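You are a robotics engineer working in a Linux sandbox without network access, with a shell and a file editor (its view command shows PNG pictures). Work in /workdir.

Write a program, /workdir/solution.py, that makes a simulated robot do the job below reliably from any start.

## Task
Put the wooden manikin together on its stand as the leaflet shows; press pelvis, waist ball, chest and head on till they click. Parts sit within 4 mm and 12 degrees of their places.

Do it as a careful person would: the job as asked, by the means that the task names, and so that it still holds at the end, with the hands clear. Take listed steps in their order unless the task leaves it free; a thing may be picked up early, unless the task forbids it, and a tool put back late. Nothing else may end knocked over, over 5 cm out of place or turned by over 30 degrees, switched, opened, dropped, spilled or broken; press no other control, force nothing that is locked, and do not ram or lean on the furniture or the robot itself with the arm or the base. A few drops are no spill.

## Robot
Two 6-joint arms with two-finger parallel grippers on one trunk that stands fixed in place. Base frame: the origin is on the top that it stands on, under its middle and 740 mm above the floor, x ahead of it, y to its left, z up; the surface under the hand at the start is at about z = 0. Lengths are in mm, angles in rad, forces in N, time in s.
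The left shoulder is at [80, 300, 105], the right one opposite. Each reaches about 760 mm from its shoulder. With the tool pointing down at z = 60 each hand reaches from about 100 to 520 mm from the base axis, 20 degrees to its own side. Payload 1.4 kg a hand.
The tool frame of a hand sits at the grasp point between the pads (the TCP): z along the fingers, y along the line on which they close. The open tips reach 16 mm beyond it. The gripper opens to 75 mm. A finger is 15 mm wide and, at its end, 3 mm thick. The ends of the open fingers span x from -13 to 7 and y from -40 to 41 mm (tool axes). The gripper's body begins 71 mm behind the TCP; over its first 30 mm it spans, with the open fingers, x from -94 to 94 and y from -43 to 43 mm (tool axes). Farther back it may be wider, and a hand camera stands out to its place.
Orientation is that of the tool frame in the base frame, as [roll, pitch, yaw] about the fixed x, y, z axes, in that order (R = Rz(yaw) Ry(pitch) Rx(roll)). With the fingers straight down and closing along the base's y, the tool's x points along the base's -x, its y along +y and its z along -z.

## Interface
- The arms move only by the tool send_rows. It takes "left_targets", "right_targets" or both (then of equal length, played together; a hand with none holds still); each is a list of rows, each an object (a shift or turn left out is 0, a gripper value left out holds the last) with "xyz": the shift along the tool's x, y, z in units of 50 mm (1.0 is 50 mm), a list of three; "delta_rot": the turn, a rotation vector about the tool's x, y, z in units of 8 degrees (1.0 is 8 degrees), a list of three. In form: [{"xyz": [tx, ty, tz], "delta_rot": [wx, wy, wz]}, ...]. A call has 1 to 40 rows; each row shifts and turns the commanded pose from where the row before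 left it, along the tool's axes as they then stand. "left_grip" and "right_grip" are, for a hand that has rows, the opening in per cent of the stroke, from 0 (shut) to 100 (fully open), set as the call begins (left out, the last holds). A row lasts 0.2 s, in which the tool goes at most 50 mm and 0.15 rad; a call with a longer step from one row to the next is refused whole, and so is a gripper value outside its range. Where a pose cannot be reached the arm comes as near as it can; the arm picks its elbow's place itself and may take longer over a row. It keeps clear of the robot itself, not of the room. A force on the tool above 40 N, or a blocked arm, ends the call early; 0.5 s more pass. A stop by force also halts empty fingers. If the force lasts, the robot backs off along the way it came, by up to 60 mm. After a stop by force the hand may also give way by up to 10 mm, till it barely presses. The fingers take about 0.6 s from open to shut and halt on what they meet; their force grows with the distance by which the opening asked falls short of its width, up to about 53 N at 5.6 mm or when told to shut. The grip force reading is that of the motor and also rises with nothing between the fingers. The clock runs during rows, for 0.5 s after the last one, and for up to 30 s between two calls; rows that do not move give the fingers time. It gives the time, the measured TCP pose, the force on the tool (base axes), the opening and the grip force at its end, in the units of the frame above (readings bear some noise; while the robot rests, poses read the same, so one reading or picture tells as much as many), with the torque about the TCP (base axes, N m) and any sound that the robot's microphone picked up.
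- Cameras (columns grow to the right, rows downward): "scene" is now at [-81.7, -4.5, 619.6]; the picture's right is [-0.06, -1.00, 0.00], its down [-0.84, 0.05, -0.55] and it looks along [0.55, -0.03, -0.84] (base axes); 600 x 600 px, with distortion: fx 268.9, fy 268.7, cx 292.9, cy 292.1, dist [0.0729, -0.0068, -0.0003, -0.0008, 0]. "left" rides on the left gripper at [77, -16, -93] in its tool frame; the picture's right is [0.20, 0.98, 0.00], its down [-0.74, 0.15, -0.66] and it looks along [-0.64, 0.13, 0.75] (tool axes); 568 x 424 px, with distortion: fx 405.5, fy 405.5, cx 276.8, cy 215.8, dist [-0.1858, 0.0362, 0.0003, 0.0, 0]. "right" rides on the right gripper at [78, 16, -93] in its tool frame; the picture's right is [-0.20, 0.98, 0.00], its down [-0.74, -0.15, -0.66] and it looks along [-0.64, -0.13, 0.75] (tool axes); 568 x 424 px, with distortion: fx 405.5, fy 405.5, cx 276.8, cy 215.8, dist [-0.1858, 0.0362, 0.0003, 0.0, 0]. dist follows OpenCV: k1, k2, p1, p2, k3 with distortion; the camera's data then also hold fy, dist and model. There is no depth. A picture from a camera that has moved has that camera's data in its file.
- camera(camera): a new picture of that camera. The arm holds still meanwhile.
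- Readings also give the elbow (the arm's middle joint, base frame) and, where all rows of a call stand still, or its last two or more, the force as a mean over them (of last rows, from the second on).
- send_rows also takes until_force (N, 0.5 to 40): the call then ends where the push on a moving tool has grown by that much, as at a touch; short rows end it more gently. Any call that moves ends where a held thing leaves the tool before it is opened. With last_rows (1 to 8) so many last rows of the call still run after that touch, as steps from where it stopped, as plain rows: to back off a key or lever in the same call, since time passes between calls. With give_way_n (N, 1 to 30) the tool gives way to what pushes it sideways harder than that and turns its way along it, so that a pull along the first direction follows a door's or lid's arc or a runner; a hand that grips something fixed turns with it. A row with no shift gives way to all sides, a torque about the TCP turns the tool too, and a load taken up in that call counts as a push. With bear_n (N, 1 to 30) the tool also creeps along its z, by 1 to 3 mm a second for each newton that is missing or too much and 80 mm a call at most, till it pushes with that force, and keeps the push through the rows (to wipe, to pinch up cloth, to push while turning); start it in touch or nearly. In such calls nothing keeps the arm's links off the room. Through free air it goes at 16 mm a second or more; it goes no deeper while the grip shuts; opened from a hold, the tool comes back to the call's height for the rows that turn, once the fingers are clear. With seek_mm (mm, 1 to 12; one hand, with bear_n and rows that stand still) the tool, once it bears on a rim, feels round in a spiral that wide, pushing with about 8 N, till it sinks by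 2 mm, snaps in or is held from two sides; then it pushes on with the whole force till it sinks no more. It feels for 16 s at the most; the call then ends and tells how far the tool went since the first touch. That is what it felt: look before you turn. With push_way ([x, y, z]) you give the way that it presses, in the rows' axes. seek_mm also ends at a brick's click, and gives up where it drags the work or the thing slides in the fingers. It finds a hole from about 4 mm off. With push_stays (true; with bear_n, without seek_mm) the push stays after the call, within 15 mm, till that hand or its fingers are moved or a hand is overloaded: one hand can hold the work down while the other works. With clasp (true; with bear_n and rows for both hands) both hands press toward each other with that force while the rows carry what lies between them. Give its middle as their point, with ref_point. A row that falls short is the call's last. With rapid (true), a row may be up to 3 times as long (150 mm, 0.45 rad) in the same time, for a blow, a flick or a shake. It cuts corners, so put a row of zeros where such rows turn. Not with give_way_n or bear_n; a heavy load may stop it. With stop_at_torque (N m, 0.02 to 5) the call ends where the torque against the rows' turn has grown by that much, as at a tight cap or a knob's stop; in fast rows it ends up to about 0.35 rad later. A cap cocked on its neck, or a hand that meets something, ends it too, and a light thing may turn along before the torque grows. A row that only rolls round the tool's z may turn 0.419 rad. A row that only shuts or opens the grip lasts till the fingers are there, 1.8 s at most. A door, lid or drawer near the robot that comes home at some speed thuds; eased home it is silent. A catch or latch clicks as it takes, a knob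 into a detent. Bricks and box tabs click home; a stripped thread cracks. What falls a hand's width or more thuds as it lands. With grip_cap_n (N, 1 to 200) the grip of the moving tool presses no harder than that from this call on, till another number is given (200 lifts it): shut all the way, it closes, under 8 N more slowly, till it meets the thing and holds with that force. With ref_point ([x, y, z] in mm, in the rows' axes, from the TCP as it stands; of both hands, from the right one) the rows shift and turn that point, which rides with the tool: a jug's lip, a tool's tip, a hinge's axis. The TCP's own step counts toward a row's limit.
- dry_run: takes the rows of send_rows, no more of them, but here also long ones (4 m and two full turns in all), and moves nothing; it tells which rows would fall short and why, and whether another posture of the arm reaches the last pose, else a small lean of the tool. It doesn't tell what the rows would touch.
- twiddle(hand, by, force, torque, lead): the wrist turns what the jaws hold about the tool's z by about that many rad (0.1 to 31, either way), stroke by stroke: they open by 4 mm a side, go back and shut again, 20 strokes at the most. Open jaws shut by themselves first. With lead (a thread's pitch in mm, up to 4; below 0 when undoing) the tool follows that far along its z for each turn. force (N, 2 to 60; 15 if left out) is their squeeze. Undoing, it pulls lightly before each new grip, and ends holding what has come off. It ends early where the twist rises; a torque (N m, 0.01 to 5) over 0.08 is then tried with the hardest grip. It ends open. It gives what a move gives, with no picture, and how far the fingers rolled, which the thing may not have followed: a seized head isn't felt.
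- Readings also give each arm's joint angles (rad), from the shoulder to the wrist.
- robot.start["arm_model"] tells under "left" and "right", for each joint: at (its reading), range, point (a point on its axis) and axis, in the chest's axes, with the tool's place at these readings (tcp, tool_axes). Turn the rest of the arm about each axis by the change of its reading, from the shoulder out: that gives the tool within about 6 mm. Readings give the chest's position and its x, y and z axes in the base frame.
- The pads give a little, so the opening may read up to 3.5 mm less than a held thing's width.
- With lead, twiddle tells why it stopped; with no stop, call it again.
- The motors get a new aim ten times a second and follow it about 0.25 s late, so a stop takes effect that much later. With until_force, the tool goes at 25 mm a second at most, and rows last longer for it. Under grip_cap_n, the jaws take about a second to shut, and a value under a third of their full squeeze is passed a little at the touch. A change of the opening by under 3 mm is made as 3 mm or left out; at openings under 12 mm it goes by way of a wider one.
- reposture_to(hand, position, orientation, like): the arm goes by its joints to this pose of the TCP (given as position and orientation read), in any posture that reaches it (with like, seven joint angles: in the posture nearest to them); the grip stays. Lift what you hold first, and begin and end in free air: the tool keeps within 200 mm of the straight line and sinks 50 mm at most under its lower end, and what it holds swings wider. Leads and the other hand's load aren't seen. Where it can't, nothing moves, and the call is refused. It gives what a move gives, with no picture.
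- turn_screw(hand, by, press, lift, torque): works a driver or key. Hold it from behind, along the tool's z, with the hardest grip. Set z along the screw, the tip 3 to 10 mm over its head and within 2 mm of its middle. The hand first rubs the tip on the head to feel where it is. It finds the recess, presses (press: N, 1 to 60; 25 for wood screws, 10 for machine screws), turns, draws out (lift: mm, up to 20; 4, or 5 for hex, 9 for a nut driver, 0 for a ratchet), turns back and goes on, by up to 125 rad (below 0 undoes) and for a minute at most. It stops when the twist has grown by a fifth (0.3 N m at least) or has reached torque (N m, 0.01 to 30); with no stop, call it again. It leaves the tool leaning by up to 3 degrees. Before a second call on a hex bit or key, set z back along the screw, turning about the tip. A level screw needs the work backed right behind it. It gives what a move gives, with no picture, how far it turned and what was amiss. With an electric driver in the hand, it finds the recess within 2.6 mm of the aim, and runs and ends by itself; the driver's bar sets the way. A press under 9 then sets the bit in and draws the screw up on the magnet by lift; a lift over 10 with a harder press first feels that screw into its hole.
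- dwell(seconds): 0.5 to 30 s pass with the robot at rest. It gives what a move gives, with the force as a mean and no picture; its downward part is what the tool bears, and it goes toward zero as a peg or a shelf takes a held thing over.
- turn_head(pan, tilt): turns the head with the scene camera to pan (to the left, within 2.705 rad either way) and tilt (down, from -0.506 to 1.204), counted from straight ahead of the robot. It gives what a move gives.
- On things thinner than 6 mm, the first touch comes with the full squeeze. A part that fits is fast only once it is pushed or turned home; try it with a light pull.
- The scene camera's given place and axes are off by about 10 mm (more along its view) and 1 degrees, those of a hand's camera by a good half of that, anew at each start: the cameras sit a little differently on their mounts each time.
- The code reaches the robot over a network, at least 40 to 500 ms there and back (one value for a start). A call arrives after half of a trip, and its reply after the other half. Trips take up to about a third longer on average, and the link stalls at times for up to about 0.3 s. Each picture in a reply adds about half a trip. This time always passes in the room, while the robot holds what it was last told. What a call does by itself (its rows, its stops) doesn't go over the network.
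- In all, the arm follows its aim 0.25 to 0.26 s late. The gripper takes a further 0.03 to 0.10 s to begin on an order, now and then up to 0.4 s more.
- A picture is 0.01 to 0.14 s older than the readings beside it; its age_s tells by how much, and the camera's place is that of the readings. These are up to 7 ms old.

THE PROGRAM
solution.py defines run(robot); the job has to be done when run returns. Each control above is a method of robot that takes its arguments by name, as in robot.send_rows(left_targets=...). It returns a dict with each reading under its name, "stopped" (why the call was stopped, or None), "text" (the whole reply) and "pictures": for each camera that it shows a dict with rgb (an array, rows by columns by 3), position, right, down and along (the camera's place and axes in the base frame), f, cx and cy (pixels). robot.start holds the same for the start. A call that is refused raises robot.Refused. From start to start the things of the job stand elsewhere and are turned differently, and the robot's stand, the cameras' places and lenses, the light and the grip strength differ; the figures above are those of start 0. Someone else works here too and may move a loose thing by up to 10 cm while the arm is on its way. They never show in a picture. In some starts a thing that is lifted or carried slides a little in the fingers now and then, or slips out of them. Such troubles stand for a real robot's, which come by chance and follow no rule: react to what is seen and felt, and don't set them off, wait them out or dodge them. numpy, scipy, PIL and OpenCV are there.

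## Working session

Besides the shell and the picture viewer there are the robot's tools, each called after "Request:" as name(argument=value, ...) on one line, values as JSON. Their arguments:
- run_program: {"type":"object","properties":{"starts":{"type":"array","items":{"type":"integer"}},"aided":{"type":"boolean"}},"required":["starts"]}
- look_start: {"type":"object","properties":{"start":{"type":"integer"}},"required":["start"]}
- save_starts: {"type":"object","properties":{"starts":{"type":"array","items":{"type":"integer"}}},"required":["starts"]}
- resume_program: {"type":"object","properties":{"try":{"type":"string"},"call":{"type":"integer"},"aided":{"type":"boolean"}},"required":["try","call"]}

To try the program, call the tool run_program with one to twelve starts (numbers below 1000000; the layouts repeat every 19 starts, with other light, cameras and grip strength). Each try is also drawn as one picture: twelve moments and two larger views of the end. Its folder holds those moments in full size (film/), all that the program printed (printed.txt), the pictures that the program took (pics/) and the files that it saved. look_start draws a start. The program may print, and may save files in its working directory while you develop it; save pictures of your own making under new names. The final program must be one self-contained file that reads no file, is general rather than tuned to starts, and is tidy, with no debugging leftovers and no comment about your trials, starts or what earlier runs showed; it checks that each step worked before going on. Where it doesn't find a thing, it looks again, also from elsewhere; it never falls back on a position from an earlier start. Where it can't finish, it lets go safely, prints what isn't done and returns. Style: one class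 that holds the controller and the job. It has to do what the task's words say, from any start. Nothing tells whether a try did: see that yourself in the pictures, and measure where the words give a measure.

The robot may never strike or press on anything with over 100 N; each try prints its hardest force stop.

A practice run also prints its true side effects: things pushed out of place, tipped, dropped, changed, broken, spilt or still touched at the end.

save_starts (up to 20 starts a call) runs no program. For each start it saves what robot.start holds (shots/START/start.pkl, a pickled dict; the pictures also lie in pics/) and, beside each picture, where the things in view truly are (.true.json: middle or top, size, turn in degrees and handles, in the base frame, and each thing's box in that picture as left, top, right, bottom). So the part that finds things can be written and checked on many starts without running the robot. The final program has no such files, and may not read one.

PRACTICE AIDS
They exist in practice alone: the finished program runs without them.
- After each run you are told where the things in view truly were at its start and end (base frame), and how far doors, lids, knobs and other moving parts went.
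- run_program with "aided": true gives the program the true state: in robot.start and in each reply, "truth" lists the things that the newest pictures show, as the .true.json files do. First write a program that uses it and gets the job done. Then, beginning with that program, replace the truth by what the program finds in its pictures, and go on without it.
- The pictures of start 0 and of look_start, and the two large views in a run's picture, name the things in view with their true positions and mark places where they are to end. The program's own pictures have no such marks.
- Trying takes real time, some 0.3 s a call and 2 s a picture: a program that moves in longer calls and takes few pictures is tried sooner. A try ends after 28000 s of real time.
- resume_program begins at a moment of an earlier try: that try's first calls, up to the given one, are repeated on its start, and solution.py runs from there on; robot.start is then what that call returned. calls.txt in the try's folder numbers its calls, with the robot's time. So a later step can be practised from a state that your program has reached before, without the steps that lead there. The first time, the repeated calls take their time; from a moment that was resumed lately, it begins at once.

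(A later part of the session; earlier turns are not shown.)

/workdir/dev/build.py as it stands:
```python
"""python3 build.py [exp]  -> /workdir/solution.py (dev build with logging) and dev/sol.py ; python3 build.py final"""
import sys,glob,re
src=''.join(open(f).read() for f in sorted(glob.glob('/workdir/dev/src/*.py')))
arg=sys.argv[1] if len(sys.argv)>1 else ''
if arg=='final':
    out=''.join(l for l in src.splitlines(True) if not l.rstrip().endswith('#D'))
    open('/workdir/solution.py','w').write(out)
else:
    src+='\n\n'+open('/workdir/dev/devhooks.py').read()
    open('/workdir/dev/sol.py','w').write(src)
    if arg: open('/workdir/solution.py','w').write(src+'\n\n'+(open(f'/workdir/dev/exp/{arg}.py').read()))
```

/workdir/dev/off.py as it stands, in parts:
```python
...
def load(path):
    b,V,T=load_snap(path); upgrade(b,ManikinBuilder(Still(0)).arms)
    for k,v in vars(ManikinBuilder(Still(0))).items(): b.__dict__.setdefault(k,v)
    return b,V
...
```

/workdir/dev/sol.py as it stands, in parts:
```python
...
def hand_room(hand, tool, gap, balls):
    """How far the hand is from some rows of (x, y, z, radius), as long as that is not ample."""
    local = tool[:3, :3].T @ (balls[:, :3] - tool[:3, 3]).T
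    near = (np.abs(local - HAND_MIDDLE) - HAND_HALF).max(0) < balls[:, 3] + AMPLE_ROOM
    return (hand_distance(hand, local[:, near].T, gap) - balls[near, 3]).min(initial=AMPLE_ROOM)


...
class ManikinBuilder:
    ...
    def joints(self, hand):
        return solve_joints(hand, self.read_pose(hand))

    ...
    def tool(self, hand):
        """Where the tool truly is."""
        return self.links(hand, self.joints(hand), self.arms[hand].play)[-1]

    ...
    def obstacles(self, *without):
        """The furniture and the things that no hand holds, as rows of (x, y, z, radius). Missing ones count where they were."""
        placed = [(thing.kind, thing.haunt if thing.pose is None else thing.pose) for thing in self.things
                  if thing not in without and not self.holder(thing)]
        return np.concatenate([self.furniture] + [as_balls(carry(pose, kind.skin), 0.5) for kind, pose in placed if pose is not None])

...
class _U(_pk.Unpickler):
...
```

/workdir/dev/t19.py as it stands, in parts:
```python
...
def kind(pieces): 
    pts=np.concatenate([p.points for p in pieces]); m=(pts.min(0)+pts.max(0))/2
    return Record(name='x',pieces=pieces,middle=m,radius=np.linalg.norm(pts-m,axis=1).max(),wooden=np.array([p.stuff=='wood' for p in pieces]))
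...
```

Request:
resume_program(try="044_start21", call=56, aided=true)

```text
start 21: the program ran to its end; ended at 266 s after 43 calls; force stops 0; side effects: none; picture: runs/047_start21/film.png
truly, at the start (base frame, mm): manikin foot middle [263.0, 306.0, 25.0], turned 36.0 degrees; manikin shin middle [194.0, -77.0, 44.0], turned -109.0 degrees; manikin thigh middle [98.0, 47.0, 37.0], turned -147.0 degrees; manikin foot middle [411.0, 57.0, 25.0], turned -29.0 degrees; manikin shin middle [178.0, 53.0, 44.0], turned 174.0 degrees; manikin thigh middle [204.0, 167.0, 46.0], turned 156.0 degrees; manikin arm middle [375.0, 261.0, 88.0], turned 90.0 degrees; manikin arm middle [375.0, -231.0, 88.0], turned -90.0 degrees; manikin pelvis middle [287.0, -107.0, 30.0], turned -72.0 degrees; manikin waist ball middle [146.0, -149.0, 17.0], turned -18.0 degrees; manikin chest middle [256.0, -250.0, 27.0], turned -43.0 degrees; manikin head middle [135.0, -271.0, 13.0], turned -149.0 degrees; folded orange t-shirt middle [285.0, 482.0, 31.0], turned -89.0 degrees; white tray middle [320.0, -490.0, 13.0], turned -90.0 degrees; folded orange t-shirt middle [293.0, 487.0, 10.0], turned -91.0 degrees; blue towel middle [279.0, -491.0, 27.0], its own corners [[326.0, -529.0, 7.0], [379.0, -424.0, 9.0], [221.0, -399.0, 7.0], [194.0, -583.0, 50.0]], 24% lying open
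truly, at the end (base frame, mm): manikin foot middle [263.0, 306.0, 25.0], turned 36.0 degrees; manikin shin middle [194.0, -77.0, 44.0], turned -109.0 degrees; manikin thigh middle [98.0, 47.0, 37.0], turned -147.0 degrees; manikin foot middle [411.0, 57.0, 25.0], turned -29.0 degrees; manikin shin middle [178.0, 53.0, 44.0], turned 174.0 degrees; manikin thigh middle [204.0, 167.0, 46.0], turned 156.0 degrees; manikin arm middle [375.0, 261.0, 88.0], turned 90.0 degrees; manikin arm middle [375.0, -231.0, 88.0], turned -90.0 degrees; manikin pelvis middle [287.0, -107.0, 30.0], turned -73.0 degrees; manikin waist ball middle [146.0, -149.0, 17.0], turned -18.0 degrees; manikin chest middle [256.0, -250.0, 27.0], turned -43.0 degrees; manikin head middle [385.0, -92.0, 22.0], turned 31.0 degrees; manikin kit board middle [410.0, 10.0, 72.0], turned -90.0 degrees; manikin stand middle [285.0, 10.0, 94.0], turned -90.0 degrees; manikin leaflet middle [557.0, 10.0, 142.0], turned -90.0 degrees; folded orange t-shirt middle [285.0, 482.0, 31.0], turned -89.0 degrees
```

```bash
cd /workdir/dev; grep -v CHECK /workdir/runs/047_start21/log.txt | cut -c1-150 | head -60
```

```text
[56 0s] resumed /workdir/runs/044_start21/ck_0056.pkl 108.5 108.5 [([306.4, 415.0, 247.5], [306.5, 415.1, 247.6]), ([307.2, -415.5, 249.2], [307.5, -4
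[56 25s] push options 4 7.01
[56 25s] PLAN push right [ 0. 90.  0.] [ 128.38 -308.45   10.67] [-0.55  0.05 -0.84]
[57 38s]   mv r 1 {'right_grip': 0.0, 'grip_cap_n': 30.0} at [ 294.4 -407.4  231. ] lag [-0.1 -0.4 -0.9] F [-0.7, 0.2, 0.3] gap 0.0 32.0  
[58 40s]   mv r 23  at [ 160.2 -311.4   57.8] lag [1.4 0.1 0.3] F [-0.2, -0.7, 0.3] gap 0.0 32.0  
[59 42s]   mv r 8  at [ 136.9 -310.    24.8] lag [-0.2 -0.4  0.6] F [-0.4, -0.9, 0.7] gap 0.0 32.2  
[60 44s]   mv r 15  at [ 137.3 -290.4   25.1] lag [ 0.3 -1.1  0.9] F [2.0, -0.1, 0.5] gap 0.0 32.3  
[61 48s]   mv r 20  at [ 133.8 -263.5   26.5] lag [-2.1 -4.5  2.2] F [-0.4, -1.0, 1.5] gap 0.0 32.2  
[62 52s]   mv r 22  at [ 133.2 -224.2   31.2] lag [ -0.5 -13.    6.4] F [-1.1, -5.8, 1.9] gap 0.0 32.9  
[63 54s]   mv r 4  at [ 149.  -200.    57.3] lag [ 2.2 -0.8 -0.1] F [-0.8, -1.2, -1.6] gap 0.0 32.4  
[64 57s]   mv r 28  at [ 294.  -405.2  229. ] lag [-0.4  1.5 -3.1] F [-0.2, -0.1, -0.6] gap 0.0 32.1  
[65 58s]   mv r 1 {'right_grip': 100.0} at [ 293.5 -406.5  229.9] lag [-1.   0.2 -2.2] F [1.1, 0.1, 0.4] gap 75.0 0.1  
[66 61s]   mv l 22  at [173.4  17.6 186.3] lag [ 0.9  1.  -2. ] F [0.1, 0.7, -1.0] gap 75.0 0.2  
[68 67s]   mv l 17  at [ 181.6 -170.9  209.5] lag [-0.5  1.9  2. ] F [-1.6, 2.8, -2.3] gap 75.0 0.1  
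[70 73s]   mv l 34  at [ 280.5 -130.9  188.2] lag [-1.4  0.1 -4.2] F [1.1, -0.4, -0.6] gap 75.0 0.1  
[72 82s]   mv l 35  at [  84.  -144.7  253.1] lag [-0.5  0.4 -1.8] F [0.4, -2.3, 1.0] gap 75.0 0.1  
[74 89s]   mv r 2  at [ 293.5 -406.5  229.9] lag [-1.   0.2 -2.2] F [-0.2, 0.4, -1.3] gap 75.0 0.2  
[75 101s]   mv l 22  at [122.  -32.9 191.5] lag [ 0.4 -0.6 -0.2] F [0.8, -0.8, 1.4] gap 75.0 0.1  
[76 102s] search [ 119.41 -205.45    0.  ] 5
[76 102s]   seats []
[76 102s] recheck waist ball [ 0.13 -0.38  0.34  0.1   0.28  0.17] 0.77 198
[76 102s]   haunt head 0.91 208 [ 1.74 -1.9   0.19  1.74 -1.53 17.62]
[76 103s] PLAN right put down 15 13.42 [ 115.95 -212.58   13.2 ] 31.6 [ 75.04 -19.56 143.45  63.51  84.38 -74.12]
[77 105s]   mv r 1 {'right_grip': 62.1} at [ 293.7 -407.3  231.6] lag [-0.8 -0.6 -0.4] F [-0.2, 0.1, -1.1] gap 46.2 0.0  
[78 108s]   mv l 22  at [294.2 412.3 239. ] lag [0.5 0.2 0.4] F [4.0, -0.8, 2.3] gap 75.0 0.0  
[79 112s]   mv r 31  at [ 117.2 -198.6   66.1] lag [-0.5  1.   1.2] F [1.2, 1.4, 0.8] gap 46.2 0.1  
[80 113s] recheck head [ 0.61 -0.72 -0.04  0.77  0.23 -0.33] 0.76 101
[81 113s]   mv r 3  at [ 115.5 -203.1   49.4] lag [0.5 0.8 5.5] F [0.2, 0.3, 1.3] gap 46.2 0.0  ["right hand out of reach, approached as far as the ar
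[83 115s] SETBACK the right arm stopped: out of reach
[83 116s] PLAN right put down 15 13.87 [ 116.66 -213.28   13.42] 31.6 [ 33.96 -15.68 144.17  63.29  87.72  65.84]
[84 123s]   mv r 35  at [ 122.  -201.5   65.7] lag [-0.7  1.6  1.1] F [0.9, -0.4, 1.6] gap 46.2 0.0  
[85 124s] recheck head [-1.84  0.64  1.26 -1.07 -1.    0.55] 0.87 80
[86 124s]   mv r 3  at [ 114.6 -203.    45. ] lag [-0.1  1.5  0.8] F [0.7, 0.1, 3.4] gap 46.2 0.2  
[87 125s]   mv r 5  at [ 110.9 -205.3   28. ] lag [0.5 1.3 1.2] F [-0.2, -0.8, 0.6] gap 46.2 0.1  
[88 126s]   close 0.81 94 [ 0.39  0.07 -0.11 -0.16 -0.25  0.07] [-0.18 -1.23 -1.52]
[89 127s]   mv r 1 {'right_grip': 0.0, 'grip_cap_n': 30.0} at [ 110.8 -205.9   27.3] lag [0.4 0.7 0.5] F [-1.9, -4.3, 0.0] gap 30.3 27.7  
[90 128s]   mv r 7  at [ 110.3 -205.9   54.7] lag [-0.3  0.5 -1.9] F [0.7, 0.3, -1.0] gap 30.3 27.7  
[91 129s]   in hand [ 0.74  0.18 -0.07  0.77 -0.71 -0.35] 0.71 65 side 0.52
[91 130s] placing costs [inf inf inf inf] 12.09
[92 135s]   mv r 23  at [368.6 -97.1  68.2] lag [0.5 1.3 1.5] F [-0.5, -0.8, 1.1] gap 30.3 28.1  
[93 135s]     guesses [0.53 0.33 0.48 0.32 0.49 0.45 0.2  0.05]
[93 135s]   in hand [ 1.26 -1.73 -4.02 -7.12 -0.2  -1.65] 0.47 65 side 0.25
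[94 137s]   mv r 5  at [367.2 -98.2  40.2] lag [-0.   0.2 -1.9] F [2.1, 2.3, -0.6] gap 30.3 27.3  
[95 139s]   mv r 7  at [367.7 -98.4  36.2] lag [ 0.4 -0.   0.8] F [0.9, 1.2, 0.1] gap 30.3 27.3  
[96 140s]   mv r 1  at [367.6 -98.2  36.2] lag [0.2 0.1 0.1] F [-0.4, -1.1, 0.0] gap 30.3 26.9  
[97 142s]   mv r 1 {'right_grip': 55.7} at [367.6 -98.2  36.2] lag [0.2 0.1 0.1] F [0.7, 0.8, 0.7] gap 41.4 0.1  
[98 143s]   mv r 9  at [360.  -99.2  74.6] lag [ 0.9 -0.4 -4.5] F [1.1, -1.5, -0.7] gap 41.4 0.0  
[99 143s] recheck head [-0.07 -0.34  0.07 -1.11 -0.28  0.2 ] 0.85 77
```

```bash
cd /workdir/dev; python3 build.py main
```

```text
(no output)
```

Request:
run_program(starts=[57,58,78,51,52,55])

```text
start 57: the program ran to its end; ended at 1326 s after 530 calls; force stops 0; side effects: none; picture: runs/048_start57/film.png
truly, at the start (base frame, mm): manikin foot middle [224.0, 218.0, 25.0], turned 157.0 degrees; manikin shin middle [381.0, 49.0, 44.0], turned -43.0 degrees; manikin thigh middle [231.0, 35.0, 46.0], turned -99.0 degrees; manikin foot middle [468.0, 127.0, 25.0], turned -140.0 degrees; manikin shin middle [215.0, 95.0, 44.0], turned -165.0 degrees; manikin thigh middle [221.0, -139.0, 46.0], turned 63.0 degrees; manikin arm middle [425.0, 211.0, 88.0], turned 90.0 degrees; manikin arm middle [425.0, -281.0, 88.0], turned -90.0 degrees; manikin pelvis middle [148.0, -69.0, 21.0], turned -13.0 degrees; manikin waist ball middle [307.0, -177.0, 26.0], turned -152.0 degrees; manikin chest middle [440.0, -23.0, 27.0], turned 173.0 degrees; manikin head middle [196.0, -292.0, 17.0], turned -118.0 degrees; folded orange t-shirt middle [335.0, 432.0, 31.0], turned -89.0 degrees; folded orange t-shirt middle [343.0, 437.0, 10.0], turned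 -91.0 degrees; blue towel middle [329.0, -541.0, 27.0], its own corners [[376.0, -579.0, 7.0], [429.0, -474.0, 9.0], [271.0, -449.0, 7.0], [244.0, -633.0, 50.0]], 24% lying open; white tray middle [370.0, -540.0, 13.0], turned -90.0 degrees
truly, at the end (base frame, mm): manikin foot middle [325.0, -21.0, 43.0], turned -90.0 degrees; manikin shin middle [336.0, -59.0, 82.0], turned 64.0 degrees; manikin thigh middle [335.0, -21.0, 142.0], turned 177.0 degrees; manikin foot middle [325.0, -59.0, 43.0], turned -90.0 degrees; manikin shin middle [335.0, -21.0, 82.0], turned -174.0 degrees; manikin thigh middle [336.0, -59.0, 142.0], turned 151.0 degrees; manikin arm middle [334.0, -3.0, 215.0], turned 92.0 degrees; manikin arm middle [337.0, -77.0, 215.0], turned -88.0 degrees; manikin pelvis middle [335.0, -40.0, 188.0], turned 91.0 degrees; manikin waist ball middle [335.0, -40.0, 214.0], turned 140.0 degrees; manikin chest middle [335.0, -40.0, 251.0], turned 92.0 degrees; manikin head middle [335.0, -40.0, 296.0], turned 105.0 degrees; folded orange t-shirt middle [335.0, 432.0, 31.0], turned -89.0 degrees; folded orange t-shirt middle [343.0, 437.0, 10.0], turned -91.0 degrees; blue towel middle [329.0, -541.0, 27.0], its own corners [[376.0, -579.0, 7.0], [429.0, -474.0, 9.0], [271.0, -449.0, 7.0], [244.0, -633.0, 50.0]], 24% lying open; white tray middle [370.0, -540.0, 13.0], turned -90.0 degrees
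The manikin is put together.

start 58: the program ran to its end; ended at 1410 s after 569 calls; force stops 0; side effects: none; picture: runs/048_start58/film.png
truly, at the start (base frame, mm): manikin foot middle [252.0, 140.0, 25.0], turned -36.0 degrees; manikin shin middle [229.0, -116.0, 44.0], turned 39.0 degrees; manikin thigh middle [163.0, 70.0, 37.0], turned -22.0 degrees; manikin foot middle [432.0, 27.0, 25.0], turned -90.0 degrees; manikin shin middle [252.0, 70.0, 44.0], turned 71.0 degrees; manikin thigh middle [358.0, 61.0, 46.0], turned -105.0 degrees; manikin arm middle [425.0, 111.0, 88.0], turned 90.0 degrees; manikin arm middle [425.0, -381.0, 88.0], turned -90.0 degrees; manikin pelvis middle [218.0, -254.0, 30.0], turned -71.0 degrees; manikin waist ball middle [360.0, -235.0, 26.0], turned -11.0 degrees; manikin chest middle [294.0, -399.0, 27.0], turned -135.0 degrees; folded orange t-shirt middle [335.0, 332.0, 31.0], turned -89.0 degrees; folded orange t-shirt middle [343.0, 337.0, 10.0], turned -91.0 degrees; manikin stand middle [335.0, -140.0, 94.0], turned -90.0 degrees; manikin kit board middle [460.0, -140.0, 72.0], turned -90.0 degrees; manikin leaflet middle [607.0, -140.0, 142.0], turned -90.0 degrees
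truly, at the end (base frame, mm): manikin foot middle [325.0, -121.0, 43.0], turned -90.0 degrees; manikin shin middle [336.0, -121.0, 82.0], turned 16.0 degrees; manikin thigh middle [336.0, -121.0, 142.0], turned -4.0 degrees; manikin foot middle [324.0, -158.0, 43.0], turned -92.0 degrees; manikin shin middle [335.0, -159.0, 82.0], turned 112.0 degrees; manikin thigh middle [335.0, -159.0, 142.0], turned 3.0 degrees; manikin arm middle [336.0, -103.0, 215.0], turned 88.0 degrees; manikin arm middle [334.0, -177.0, 215.0], turned -92.0 degrees; manikin pelvis middle [335.0, -140.0, 188.0], turned -90.0 degrees; manikin waist ball middle [335.0, -140.0, 214.0], turned 50.0 degrees; manikin chest middle [335.0, -140.0, 251.0], turned 88.0 degrees; manikin head middle [335.0, -140.0, 296.0], turned 146.0 degrees; folded orange t-shirt middle [335.0, 332.0, 31.0], turned -89.0 degrees; folded orange t-shirt middle [343.0, 337.0, 10.0], turned -91.0 degrees; brass corner middle [322.0, 563.0, 14.0], turned -90.0 degrees; brass corner middle [242.0, 563.0, 14.0], turned -90.0 degrees
The manikin is put together.

start 78: the program ran to its end; ended at 1439 s after 619 calls; force stops 0; side effects: none; picture: runs/048_start78/film.png
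truly, at the start (base frame, mm): manikin foot middle [263.0, 306.0, 25.0], turned 36.0 degrees; manikin shin middle [194.0, -77.0, 44.0], turned -109.0 degrees; manikin thigh middle [98.0, 47.0, 37.0], turned -147.0 degrees; manikin foot middle [411.0, 57.0, 25.0], turned -29.0 degrees; manikin shin middle [178.0, 53.0, 44.0], turned 174.0 degrees; manikin thigh middle [204.0, 167.0, 46.0], turned 156.0 degrees; manikin arm middle [375.0, 261.0, 88.0], turned 90.0 degrees; manikin arm middle [375.0, -231.0, 88.0], turned -90.0 degrees; manikin pelvis middle [287.0, -107.0, 30.0], turned -72.0 degrees; manikin waist ball middle [146.0, -149.0, 17.0], turned -18.0 degrees; manikin chest middle [256.0, -250.0, 27.0], turned -43.0 degrees; manikin head middle [135.0, -271.0, 13.0], turned -149.0 degrees; folded orange t-shirt middle [285.0, 482.0, 31.0], turned -89.0 degrees; folded orange t-shirt middle [293.0, 487.0, 10.0], turned -91.0 degrees; white tray middle [320.0, -490.0, 13.0], turned -90.0 degrees; blue towel middle [279.0, -491.0, 27.0], its own corners [[326.0, -529.0, 7.0], [379.0, -424.0, 9.0], [221.0, -399.0, 7.0], [194.0, -583.0, 50.0]], 24% lying open
truly, at the end (base frame, mm): manikin foot middle [277.0, -132.0, 43.0], turned -128.0 degrees; manikin shin middle [309.0, -109.0, 82.0], turned -142.0 degrees; manikin thigh middle [285.0, -139.0, 142.0], turned -124.0 degrees; manikin foot middle [301.0, -103.0, 43.0], turned -129.0 degrees; manikin shin middle [285.0, -139.0, 82.0], turned 163.0 degrees; manikin thigh middle [309.0, -110.0, 142.0], turned 53.0 degrees; manikin arm middle [324.0, -98.0, 216.0], turned 45.0 degrees; manikin arm middle [271.0, -150.0, 215.0], turned -135.0 degrees; manikin pelvis middle [297.0, -124.0, 188.0], turned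 -129.0 degrees; manikin waist ball middle [297.0, -124.0, 214.0], turned 9.0 degrees; manikin chest middle [297.0, -124.0, 251.0], turned 45.0 degrees; manikin head middle [135.0, -271.0, 13.0], turned -149.0 degrees; manikin stand middle [297.0, -124.0, 94.0], turned -129.0 degrees; manikin kit board middle [410.0, 10.0, 72.0], turned -90.0 degrees; manikin leaflet middle [557.0, 10.0, 142.0], turned -90.0 degrees
Setback: the right arm stopped: stopped in row 11 (right hand): the held thing left the tool; the commanded pose is now the measured one
Setback: the stand is not where it was
Setback: no hand gets at the head
Setback: no hand gets at the head
Setback: no hand gets at the head
Setback: no hand gets at the head
Setback: no hand gets at the head
  try: b.build()
         ~~~~~~~^^
  File "solution.py", line 2270, in build
    log('SETBACK',setback); self.count_setback()  #D
                            ~~~~~~~~~~~~~~~~~~^^
  File "solution.py", line 2372, in _count
    if _LOG['n']>_LOG.get('most',6): raise Exception('too many setbacks')
                                     ^^^^^^^^^^^^^^^^^^^^^^^^^^^^^^^^^^^^
Exception: too many setbacks

start 51: the program ran to its end; ended at 1230 s after 573 calls; force stops 0; side effects: none; picture: runs/048_start51/film.png
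truly, at the start (base frame, mm): manikin foot middle [374.0, 112.0, 25.0], turned 42.0 degrees; manikin shin middle [272.0, 36.0, 44.0], turned -119.0 degrees; manikin thigh middle [228.0, 32.0, 46.0], turned -23.0 degrees; manikin foot middle [432.0, -72.0, 25.0], turned 115.0 degrees; manikin shin middle [197.0, -19.0, 35.0], turned 120.0 degrees; manikin thigh middle [251.0, -29.0, 46.0], turned 35.0 degrees; manikin arm middle [425.0, 111.0, 88.0], turned 90.0 degrees; manikin arm middle [425.0, -381.0, 88.0], turned -90.0 degrees; manikin pelvis middle [308.0, -289.0, 30.0], turned 25.0 degrees; manikin waist ball middle [143.0, -135.0, 17.0], turned 170.0 degrees; manikin chest middle [350.0, -425.0, 27.0], turned 129.0 degrees; manikin head middle [220.0, -337.0, 21.0], turned -104.0 degrees; folded orange t-shirt middle [335.0, 332.0, 31.0], turned -89.0 degrees; folded orange t-shirt middle [343.0, 337.0, 10.0], turned -91.0 degrees; manikin stand middle [335.0, -140.0, 94.0], turned -90.0 degrees; manikin kit board middle [460.0, -140.0, 72.0], turned -90.0 degrees
truly, at the end (base frame, mm): manikin foot middle [325.0, -159.0, 43.0], turned -90.0 degrees; manikin shin middle [336.0, -160.0, 82.0], turned -28.0 degrees; manikin thigh middle [335.0, -121.0, 142.0], turned 4.0 degrees; manikin foot middle [324.0, -121.0, 43.0], turned -90.0 degrees; manikin shin middle [335.0, -121.0, 82.0], turned 72.0 degrees; manikin thigh middle [336.0, -160.0, 142.0], turned 83.0 degrees; manikin arm middle [335.0, -103.0, 215.0], turned 91.0 degrees; manikin arm middle [335.0, -177.0, 215.0], turned -89.0 degrees; manikin pelvis middle [335.0, -140.0, 188.0], turned 89.0 degrees; manikin waist ball middle [335.0, -140.0, 214.0], turned -153.0 degrees; manikin chest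 middle [335.0, -140.0, 251.0], turned 91.0 degrees; manikin head middle [335.0, -140.0, 296.0], turned -159.0 degrees; folded orange t-shirt middle [335.0, 332.0, 31.0], turned -89.0 degrees; folded orange t-shirt middle [343.0, 337.0, 10.0], turned -91.0 degrees; brass corner middle [322.0, 563.0, 14.0], turned -90.0 degrees; brass corner middle [242.0, 563.0, 14.0], turned -90.0 degrees
The manikin is put together.

start 52: the program ran to its end; ended at 1316 s after 614 calls; force stops 0; side effects: none; picture: runs/048_start52/film.png
truly, at the start (base frame, mm): manikin foot middle [219.0, 224.0, 25.0], turned -172.0 degrees; manikin shin middle [218.0, -126.0, 44.0], turned -68.0 degrees; manikin thigh middle [99.0, 27.0, 37.0], turned 42.0 degrees; manikin foot middle [462.0, 30.0, 25.0], turned -79.0 degrees; manikin shin middle [159.0, 139.0, 35.0], turned 39.0 degrees; manikin thigh middle [236.0, 110.0, 46.0], turned 179.0 degrees; manikin arm middle [425.0, 211.0, 88.0], turned 90.0 degrees; manikin arm middle [425.0, -281.0, 88.0], turned -90.0 degrees; manikin pelvis middle [385.0, 71.0, 30.0], turned 78.0 degrees; manikin waist ball middle [405.0, -175.0, 26.0], turned -165.0 degrees; manikin chest middle [451.0, -35.0, 27.0], turned 59.0 degrees; manikin head middle [332.0, -234.0, 22.0], turned 147.0 degrees; folded orange t-shirt middle [335.0, 432.0, 31.0], turned -89.0 degrees; folded orange t-shirt middle [343.0, 437.0, 10.0], turned -91.0 degrees; blue towel middle [329.0, -541.0, 27.0], its own corners [[376.0, -579.0, 7.0], [429.0, -474.0, 9.0], [271.0, -449.0, 7.0], [244.0, -633.0, 50.0]], 24% lying open; white tray middle [370.0, -540.0, 13.0], turned -90.0 degrees
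truly, at the end (base frame, mm): manikin foot middle [325.0, -21.0, 43.0], turned -90.0 degrees; manikin shin middle [336.0, -21.0, 82.0], turned -77.0 degrees; manikin thigh middle [335.0, -59.0, 142.0], turned 11.0 degrees; manikin foot middle [324.0, -59.0, 43.0], turned -90.0 degrees; manikin shin middle [335.0, -59.0, 82.0], turned 36.0 degrees; manikin thigh middle [335.0, -21.0, 142.0], turned -179.0 degrees; manikin arm middle [335.0, -3.0, 215.0], turned 91.0 degrees; manikin arm middle [335.0, -77.0, 215.0], turned -89.0 degrees; manikin pelvis middle [335.0, -40.0, 188.0], turned -89.0 degrees; manikin waist ball middle [335.0, -40.0, 214.0], turned -121.0 degrees; manikin chest middle [335.0, -40.0, 251.0], turned 91.0 degrees; manikin head middle [335.0, -40.0, 296.0], turned -77.0 degrees; folded orange t-shirt middle [335.0, 432.0, 31.0], turned -89.0 degrees; blue towel middle [329.0, -541.0, 27.0], its own corners [[376.0, -579.0, 7.0], [429.0, -474.0, 9.0], [271.0, -449.0, 7.0], [244.0, -633.0, 50.0]], 24% lying open; folded orange t-shirt middle [343.0, 437.0, 10.0], turned -91.0 degrees; white tray middle [370.0, -540.0, 13.0], turned -90.0 degrees
Setback: the right arm stopped: stopped in row 6 (right hand): the held thing left the tool; the commanded pose is now the measured one
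The manikin is put together.

start 55: the program ran to its end; ended at 1217 s after 582 calls; force stops 0; side effects: none; picture: runs/048_start55/film.png
truly, at the start (base frame, mm): manikin foot middle [412.0, 109.0, 25.0], turned -82.0 degrees; manikin shin middle [183.0, 25.0, 44.0], turned 107.0 degrees; manikin thigh middle [123.0, 45.0, 37.0], turned -149.0 degrees; manikin foot middle [310.0, 294.0, 25.0], turned -80.0 degrees; manikin shin middle [267.0, 221.0, 44.0], turned -28.0 degrees; manikin thigh middle [215.0, 123.0, 46.0], turned 27.0 degrees; manikin arm middle [375.0, 261.0, 88.0], turned 90.0 degrees; manikin arm middle [375.0, -231.0, 88.0], turned -90.0 degrees; manikin pelvis middle [105.0, -128.0, 21.0], turned 5.0 degrees; manikin waist ball middle [351.0, -132.0, 26.0], turned 77.0 degrees; manikin chest middle [410.0, -108.0, 27.0], turned -108.0 degrees; manikin head middle [426.0, -19.0, 22.0], turned -10.0 degrees; folded orange t-shirt middle [285.0, 482.0, 31.0], turned -89.0 degrees; folded orange t-shirt middle [293.0, 487.0, 10.0], turned -91.0 degrees; white tray middle [320.0, -490.0, 13.0], turned -90.0 degrees; blue towel middle [279.0, -491.0, 27.0], its own corners [[326.0, -529.0, 7.0], [379.0, -424.0, 9.0], [221.0, -399.0, 7.0], [194.0, -583.0, 50.0]], 24% lying open
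truly, at the end (base frame, mm): manikin foot middle [274.0, -9.0, 43.0], turned -87.0 degrees; manikin shin middle [285.0, 29.0, 82.0], turned 87.0 degrees; manikin thigh middle [285.0, 29.0, 142.0], turned -125.0 degrees; manikin foot middle [275.0, 30.0, 43.0], turned -92.0 degrees; manikin shin middle [285.0, -9.0, 82.0], turned 33.0 degrees; manikin thigh middle [285.0, -9.0, 142.0], turned 47.0 degrees; manikin arm middle [286.0, 48.0, 215.0], turned 89.0 degrees; manikin arm middle [285.0, -25.0, 218.0], turned -91.0 degrees; manikin pelvis middle [285.0, 10.0, 188.0], turned 90.0 degrees; manikin waist ball middle [285.0, 10.0, 214.0], turned 125.0 degrees; manikin chest middle [285.0, 10.0, 251.0], turned 89.0 degrees; manikin head middle [285.0, 11.0, 296.0], turned 140.0 degrees; folded orange t-shirt middle [285.0, 482.0, 31.0], turned -89.0 degrees; blue towel middle [279.0, -491.0, 27.0], its own corners [[326.0, -529.0, 7.0], [379.0, -424.0, 9.0], [221.0, -399.0, 7.0], [194.0, -583.0, 50.0]], 24% lying open; folded orange t-shirt middle [293.0, 487.0, 10.0], turned -91.0 degrees; white tray middle [320.0, -490.0, 13.0], turned -90.0 degrees
Setback: the right arm stopped: out of reach
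The manikin is put together.
```

```bash
cd /workdir/dev; grep -E "PLAN|SETBACK|LEFT|handover|search|figure" /workdir/runs/048_start78/log.txt | cut -c1-150; cat lg.sh
```

```text
[56 307s] PLAN foot left fit 15 5.71 [243.88 317.24   9.46] 4.4 [ 0.42 -0.72 36.96] [-0.05  0.09 -0.99]
[87 393s] LEFT right foot [-0.09  0.3  -0.02  0.32  0.08  1.31] 0.61 87 False
[87 400s] PLAN foot left fit 15 7.15 [401.42  67.32   9.55] 4.4 [ 3.87  2.24 39.05] [-0.35 -0.2  -0.91]
[120 458s] LEFT left foot [-0.46  0.32 -0.34  0.21  0.01 -0.09] 0.64 81 False
[120 494s] PLAN shin right fit 15 0.5 [163.7   55.96   9.03] 20.8 [-0.54 -0.6  35.59] [ 0.54  0.6  -0.59]
[166 609s] LEFT right shin [-0.01 -0.27 -0.29  0.06 -0.26  0.  ] 0.59 167 False
[166 629s] PLAN shin left fit 15 0.67 [179.   -74.22   8.77] 20.8 [ 0.08  0.74 35.67] [-0.08 -0.74 -0.67]
[210 763s] LEFT left shin [-0.14 -0.06 -0.27  0.17 -0.5  -0.  ] 0.63 178 False
[210 784s] PLAN thigh left fit 15 0.55 [190.46 169.75   8.45] 26.2 [-0.79 -0.17 39.59] [ 0.79  0.17 -0.59]
[240 860s] LEFT left thigh [-0.07 -0.06 -0.15  0.2  -0.22 -0.  ] 0.57 203 False
[240 868s] PLAN thigh left fit 15 2.37 [83.48 49.87  0.01] 26.2 [ 0.61  0.27 39.74] [-0.61 -0.27 -0.74]
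[271 936s] LEFT right thigh [-0.09 -0.13 -0.34 -0.64  0.8  -0.  ] 0.73 107 False
[271 941s] PLAN pelvis right fit 15 2.08 [ 271.92 -104.54    9.28] 38.6 [-0.   -4.   19.93] [ 0.    0.5  -0.87]
[309 1035s] LEFT pelvis [ 0.14 -0.09  0.21  0.25  0.03 -0.  ] 0.6 212 True
[309 1045s] PLAN waist ball right fit 15 1.89 [ 130.62 -146.27   -0.6 ] 30.0 [-5.24 -1.11 20.45] [ 0.65  0.14 -0.74]
[350 1145s] LEFT waist ball [ 0.07  0.24 -0.51  0.06 -0.33 -0.  ] 0.61 112 True
[350 1156s] PLAN chest right put down 15 4.92 [ 260.97 -224.27   24.75] 51.9 [ -3.72 -16.35  26.  ] [0.74 0.67 0.  ]
[367 1224s] PLAN chest right fit 15 1.73 [ 284.16 -155.12   30.26] 38.8 [-0.   -0.98 38.79] [0.   0.98 0.21]
[412 1327s] LEFT chest [-0.04  0.22 -0.28  0.32  0.22 -1.17] 0.52 237 True
[412 1340s] PLAN arm right fit 9 2.68 [ 358.94 -212.91  144.24] 18.6 [ 0.98 26.63  4.49] [-0.12 -0.73 -0.67]
[417 1368s] SETBACK the right arm stopped: stopped in row 11 (right hand): the held thing left the tool; the commanded pose is now the measured one
[417 1375s] PLAN arm left fit 9 3.43 [361.54 246.39 144.27] 18.6 [-1.11 26.03  5.05] [ 0.14 -0.65 -0.74]
[433 1418s] SETBACK the stand is not where it was
[447 1512s] search [267.78  10.94   0.  ] 6
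[447 1518s] figure [ 275.94 -114.85    8.27] 0.67
[447 1526s] handover inf put down None
[468 1605s] search [165.95   0.86   0.  ] 6
[468 1620s] PLAN arm right fit 9 3.98 [ 358.94 -212.91  144.24] 18.6 [-0.   26.01  5.17] [ 0.   -0.65 -0.76]
[521 1806s] LEFT right arm [-0.39  0.23 -0.2   0.02 -0.55 -0.43] 0.43 124 False
[521 1811s] PLAN arm left hand over 15 6.7 [211.32  26.63  24.26] 16.6 [  7.96  23.37 -20.9 ] [-0.99  0.01 -0.1 ]
[531 1837s] handover inf put down 14.61
[541 1878s] PLAN arm left hand over 15 7.32 [245.8   37.7   18.42] 15.8 [ 10.05  25.71 -39.06] [-0.91 -0.05  0.4 ]
[552 1907s] handover inf put down 16.64
[561 1949s] PLAN arm left hand over 15 6.76 [219.94 -55.8   18.1 ] 13.6 [  7.96  29.97 -72.15] [-0.99 -0.01  0.1 ]
[572 1970s] handover 4.28 put down 18.7
[619 2109s] LEFT left arm [ 0.01  0.18  0.92 -1.33  1.55 -3.3 ] 0.69 120 False
[619 2147s] SETBACK no hand gets at the head
[619 2189s] SETBACK no hand gets at the head
[619 2231s] SETBACK no hand gets at the head
[619 2266s] SETBACK no hand gets at the head
[619 2301s] SETBACK no hand gets at the head
    log('SETBACK',setback); self.count_setback()  #D
#!/bin/bash
# lg.sh run[_start] first last [pattern to drop]
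f=$(ls -d /workdir/runs/${1/_/_start} /workdir/runs/${1}_* 2>/dev/null | head -1)/log.txt
awk -v a=${2:-0} -v b=${3:-99999} '{ if (match($0,/^\[[0-9]+ /)) n=substr($0,2,RLENGTH-2)+0; if (n>=a && n<=b) print }' $f | grep -Ev "${4:- mv |CHECKP|watch|placing c|guesses}" | sed 's/np.float64//g; s/array//g; s/\[ */[/g' | tr -s ' ' | cut -c1-${W:-150}
```

```bash
cd /workdir/dev; W=230 ./lg.sh 048_78 412 456 'CHECKP|watch|guesses'; ls /workdir/runs/048_start78/s_04[1-5]*
```

```text
[412 1327s] LEFT chest [-0.04 0.22 -0.28 0.32 0.22 -1.17] 0.52 237 True
[412 1330s] seats []
[412 1340s] PLAN arm right fit 9 2.68 [358.94 -212.91 144.24] 18.6 [0.98 26.63 4.49] [-0.12 -0.73 -0.67]
[413 1349s] mv r 1 {'right_grip': 36.8} at [270. -25.2 258.9] lag [1.5 0.6 0.4] F [-0.5, 0.3, 0.8] gap 33.3 54.8 
[414 1351s] mv r 2 at [270.1 -25.3 259.1] lag [1.5 0.6 0.4] F [0.4, 1.6, 1.1] gap 33.3 55.0 
[415 1366s] mv r 37 at [243.7 -133.2 375.2] lag [-129.8 138.3 215.6] F [0.3, 0.5, 0.5] gap 27.5 0.1 stopped in row 11 (right hand): the held thing left the tool; the commanded pose is now the measured one ['stopped in row 11 (righ
[417 1368s] SETBACK the right arm stopped: stopped in row 11 (right hand): the held thing left the tool; the commanded pose is now the measured one
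[417 1375s] PLAN arm left fit 9 3.43 [361.54 246.39 144.27] 18.6 [-1.11 26.03 5.05] [0.14 -0.65 -0.74]
[418 1379s] mv l 1 {'left_grip': 36.8} at [207. 71.7 234.8] lag [1.1 -0.3 -1.4] F [0.7, -1.0, -0.3] gap 26.9 0.0 
[419 1385s] mv l 31 at [358.2 294.7 176.1] lag [1.6 -1.6 0.9] F [-2.1, -1.0, -1.2] gap 26.9 0.0 
[420 1385s] recheck arm [-0.43 0.23 0.93 0.03 -0.03 0.81] 0.41 96
[421 1386s] mv l 2 at [358.8 286.9 163.8] lag [0.9 1.4 0.8] F [2.8, 2.7, 2.3] gap 26.9 0.1 
[422 1387s] mv l 5 at [360.7 276.5 150.5] lag [0.5 3.1 0.7] F [1.5, 1.0, 0.0] gap 26.9 0.0 
[423 1387s] mv l 2 at [360.8 274. 150.3] lag [0.9 3.1 0.9] F [2.4, 2.3, 1.2] gap 26.9 0.1 
[424 1388s] close 0.38 121 [0. 0. 0. 0. 0. 0.] [-0.47 -1.28 -0.39]
[425 1390s] mv l 1 {'left_grip': 0.0, 'grip_cap_n': 30.0} at [360.7 273.2 151. ] lag [0.8 2.3 1.7] F [-0.2, 0.2, 0.8] gap 17.3 26.9 
[426 1392s] mv l 6 at [361.2 272.4 169.9] lag [1.4 1.5 0.6] F [-2.0, -0.9, -2.2] gap 17.3 26.6 
[426 1392s] drawn [0.52 -0.79 18.88 0.05 -0.25 0.02]
[427 1393s] mv l 3 at [361.2 272.4 169.9] lag [1.3 1.5 0.6] F [-1.3, -0.3, -1.1] gap 17.3 27.1 
[428 1394s] in hand [0.05 0.53 -1.35 4.58 -1.28 0.59] 0.45 99 side -0.06
[428 1394s] placing costs [0.94 inf] 0.94
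[429 1395s] mv r 1 {'right_grip': 100.0} at [243.8 -133.2 375.2] lag [0. 0.2 0. ] F [0.5, 0.2, 0.2] gap 74.5 0.0 
[430 1407s] mv l 17 at [268.3 64.5 321.8] lag [-1. 3.5 -1.3] F [-0.5, 1.9, -1.5] gap 17.3 26.5 
[431 1415s] mv r 33 at [234.5 -38.6 313.8] lag [5.7 1.1 11.1] F [1.0, -0.5, 2.5] gap 74.1 0.1 
[433 1418s] in hand [-0.49 0.35 2.16 -3.73 -0.62 -0.79] 0.6 219 side -0.13 ((0.04), 437, ([-2. , -1.2, -0.5, 0.1, -0.2, 0.1]))
[433 1418s] SETBACK the stand is not where it was
[435 1433s] mv r 9 at [220.2 -66.6 261.7] lag [-0.5 4.2 7.3] F [0.0, 1.4, 1.1] gap 74.8 1.1 
[437 1453s] mv r 30 at [309.8 -152.6 202.5] lag [11. 24.9 45.8] F [-1.3, -0.3, 17.1] gap 74.1 0.1 
[439 1468s] mv r 21 at [131.4 -97.4 167.4] lag [0.4 1.9 2. ] F [0.2, -0.4, 0.4] gap 74.5 0.1 
[441 1474s] mv l 9 at [292.2 155.8 219.4] lag [3.2 0.1 -1.2] F [1.1, 0.0, -0.3] gap 17.3 27.1 
[443 1488s] mv l 21 at [293.9 410.7 240. ] lag [0.5 -1.6 0.9] F [0.8, 0.0, 1.6] gap 17.3 26.7 
[444 1497s] mv r 29 at [124. 77.6 208.2] lag [-1.1 0.4 1. ] F [-0.3, -0.7, -0.9] gap 74.5 0.1 
[446 1511s] mv r 23 at [357.6 -19.7 309.4] lag [-29.9 -2.7 93.9] F [-3.9, -1.9, 27.6] gap 75.1 2.9 
[447 1512s] search [267.78 10.94 0. ] 6
[447 1518s] figure [275.94 -114.85 8.27] 0.67
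[447 1519s] seats [('chest', 106, 0.25)]
[447 1520s] placing costs [inf inf] inf
[447 1526s] placing costs [inf inf inf inf] inf
[447 1526s] handover inf put down None
[447 1526s] placing costs [0.14 0.16 0.97 inf] 0.14
[448 1552s] mv r 21 at [295.6 -406.2 228.9] lag [1. 0. -3.] F [1.4, -3.1, 6.1] gap 74.5 0.0 
[449 1560s] mv l 22 at [200.9 11.5 120.6] lag [0.2 1. 3.8] F [0.6, 0.3, 0.3] gap 17.3 27.1 
[450 1560s] in hand [-1.61 -0.15 -1.19 0.25 3.76 -0.53] 0.75 98 side -0.2
[451 1562s] mv l 6 at [201.3 10.6 93.6] lag [0.8 0.2 1.7] F [1.3, -1.1, 1.4] gap 17.3 26.8 
[452 1565s] mv l 10 at [200.7 11.5 81.5] lag [-0. 0.9 0.2] F [1.0, -0.9, 0.8] gap 17.0 26.9 
[453 1565s] mv l 1 at [200. 12.8 81.6] lag [-0.8 1. 0.1] F [-0.7, 1.7, -0.5] gap 17.0 26.5 
[454 1567s] mv l 1 {'left_grip': 38.0} at [200.1 12.9 81.6] lag [-0.3 1.3 0.1] F [-0.7, 0.8, -0.2] gap 28.2 0.2 
[455 1569s] mv l 9 at [199.7 12.1 122.6] lag [1.6 0.7 -2.9] F [0.2, 0.5, -0.9] gap 28.2 0.0 
[456 1569s] recheck arm [0.15 -2.28 0.01 2.37 1.49 1.86] 0.29 94
/workdir/runs/048_start78/s_0412_left.jpg
/workdir/runs/048_start78/s_0420_re.jpg
/workdir/runs/048_start78/s_0424_close.jpg
/workdir/runs/048_start78/s_0428_held.jpg
/workdir/runs/048_start78/s_0433_held.jpg
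/workdir/runs/048_start78/s_0450_held.jpg
/workdir/runs/048_start78/s_0456_re.jpg
```

```bash
cd /workdir/dev; W=200 ./lg.sh 048_78 405 411 'CHECKP|watch|guesses'; cat > t55.py <<'EOF'
from off import *
for f in sorted(glob.glob('/workdir/runs/0[34][3789]_*/v_*_left.pkl')):
    st,V,T=sol._U(open(f,'rb')).load(); b=ManikinBuilder.__new__(ManikinBuilder); b.__dict__.update(st)
    h=V[0].hand; r=[hand_room(h,b.tool(h),g,b.obstacles()) for g in (0,15,30,50,75)]
    if min(r)<4: print(f[14:],T[0].kind.name,h,np.round(r),np.degrees(b.joints(h)).round())
EOF
./r t55.py
```

```text
[405 1312s] mv r 6 at [268.5 13. 256.4] lag [4.3 -0.4 63.5] F [0.1, 0.9, 10.0] gap 37.1 55.0 
[405 1312s] press [-0.48 0.03 10. ] [-1.38 -0.4 2.56] [0.04, 0.93, 9.55] False
[406 1316s] mv r 6 at [268. 13.2 255.6] lag [7.9 1.3 81.8] F [0.1, -1.7, 12.4] gap 37.1 54.8 ['heard: snap']
[406 1316s] press [-0.69 -0.2 13. ] [-1.71 -0.17 3.09] [-0.93, -0.89, 12.4] True
[407 1321s] mv r 9 at [269.4 13. 258.2] lag [-0.7 -0.2 -1.8] F [-0.1, 0.5, -0.1] gap 37.1 55.0 
[408 1323s] mv r 1 at [269.8 12.9 258.3] lag [1.1 -0.5 -3.9] F [-1.0, -1.6, -2.5] gap 37.1 55.1 
[409 1324s] mv r 1 {'right_grip': 60.8} at [269.9 13. 258.7] lag [1.1 -0.4 -3.6] F [-0.8, 0.3, -0.4] gap 46.2 0.1 
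[410 1325s] mv r 8 at [269.2 -24.8 259.7] lag [0.5 1.1 1.1] F [-5.2, 1.5, -0.2] gap 46.2 0.0 
033_start11/v_0271_left.pkl thigh left [ 2.  3.  6. 12. 12.] [ 41.  33.  61.  62.  42. -54.]
033_start11/v_0339_left.pkl pelvis right [ 2.  3.  4.  9. 12.] [ 13.   5.  82.  86.  51. -76.]
033_start12/v_0248_left.pkl thigh left [-2.  3.  6. 12. 12.] [ 43.  -1. 108.  21.  65. -14.]
033_start12/v_0284_left.pkl thigh left [ 1.  2.  6. 12. 12.] [ 39.  10.  86.  54.  62. -33.]
033_start12/v_0423_left.pkl chest left [ 4.  3.  3.  8. 12.] [ 38.  18.  50.  77.  54. -38.]
033_start9/v_0276_left.pkl thigh right [-1.  6.  8. 12. 12.] [ -2.  -6. 107.  70.  35. -82.]
033_start9/v_0373_left.pkl pelvis right [-1. -1.  0.  7. 12.] [  7.   1.  85.  88.  54. -83.]
033_start9/v_0467_left.pkl chest left [-0. -0.  1.  6. 12.] [ 51.  21.  63.  33.  57. -20.]
037_start42/v_0295_left.pkl thigh right [-1.  6. 10. 12. 12.] [  9.  -6. 108.  60.  40. -68.]
037_start42/v_0522_left.pkl pelvis left [2. 2. 3. 4. 9.] [ 74.  30.  67.  52. 149.  52.]
037_start43/v_0251_left.pkl thigh left [-1.  4.  6. 12. 12.] [ 39.   7.  99.  33.  56. -28.]
037_start43/v_0279_left.pkl thigh left [ 3.  4.  6. 12. 12.] [ 31.  10.  94.  49.  43. -49.]
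037_start45/v_0203_left.pkl shin right [ 4.  4.  7. 12. 12.] [ 24.   5. 108.  49.  47. -66.]
037_start45/v_0421_left.pkl chest right [ 4.  4.  4.  6. 10.] [ 70. -14. 110.  27. 155.  28.]
037_start46/v_0445_left.pkl chest left [-2. -2.  0.  7. 12.] [ 41.  -7. 105.  18.  46. -16.]
037_start56/v_0326_left.pkl thigh right [ 2.  3.  7. 12. 12.] [ 10.  -6. 101.  69.  52. -70.]
037_start56/v_0462_left.pkl chest left [-2. -1. -0.  6. 12.] [ 44.   5.  94.   9.  50. -13.]
038_start42/v_0410_left.pkl pelvis left [ 2.  3.  5.  9. 12.] [ 46.  26.  61.  57.  57. -31.]
039_start44/v_0257_left.pkl thigh left [ 2.  4.  6. 12. 12.] [ 32.   5.  99.  41.  43. -49.]
039_start53/v_0303_left.pkl thigh right [-2.  6.  9. 12. 12.] [  7.   1.  99.  74.  35. -83.]
039_start54/v_0305_left.pkl thigh left [ 3.  4.  7. 12. 12.] [ 38.  13.  91.  40.  44. -43.]
048_start51/v_0297_left.pkl thigh left [-1.  3.  7. 12. 12.] [ 51.  18.  85.  25.  61. -17.]
048_start51/v_0345_left.pkl thigh left [ 3.  4.  6. 12. 12.] [ 45.  16.  88.  31.  51. -32.]
048_start52/v_0407_left.pkl pelvis left [ 3.  3.  5.  9. 12.] [ 35.  13.  77.  63.  51. -40.]
048_start52/v_0510_left.pkl chest right [ 2.  2.  3.  6. 12.] [ 24.   2.  73.  72.  41. -51.]
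048_start55/v_0229_left.pkl thigh right [ 2.  3.  6. 12. 12.] [ 32.   2. 100.  57.  38. -67.]
048_start55/v_0452_left.pkl chest left [ 4.  4.  4.  8. 12.] [ 41.   2.  68.  76.  59. -41.]
048_start58/v_0120_left.pkl foot left [-3. -3. -3. -3. -3.] [ 42.  15. 113.   2.  47. -32.]
048_start58/v_0276_left.pkl thigh right [-1.  3.  7. 12. 12.] [  8.  -0. 101.  71.  34. -86.]
048_start58/v_0329_left.pkl thigh right [ 4.  4.  8. 12. 12.] [ -0.  -6. 108.  68.  34. -82.]
048_start58/v_0465_left.pkl chest left [ 2.  2.  2.  8. 12.] [ 46.  31.  37.  67.  52. -30.]
048_start78/v_0271_left.pkl thigh left [-2.  2.  6. 11. 12.] [ 41.   0.  96.  54.  54. -48.]
048_start78/v_0412_left.pkl chest right [-2. -2. -2.  6. 12.] [ 27. -18. 147. -67.  30.  18.]
```

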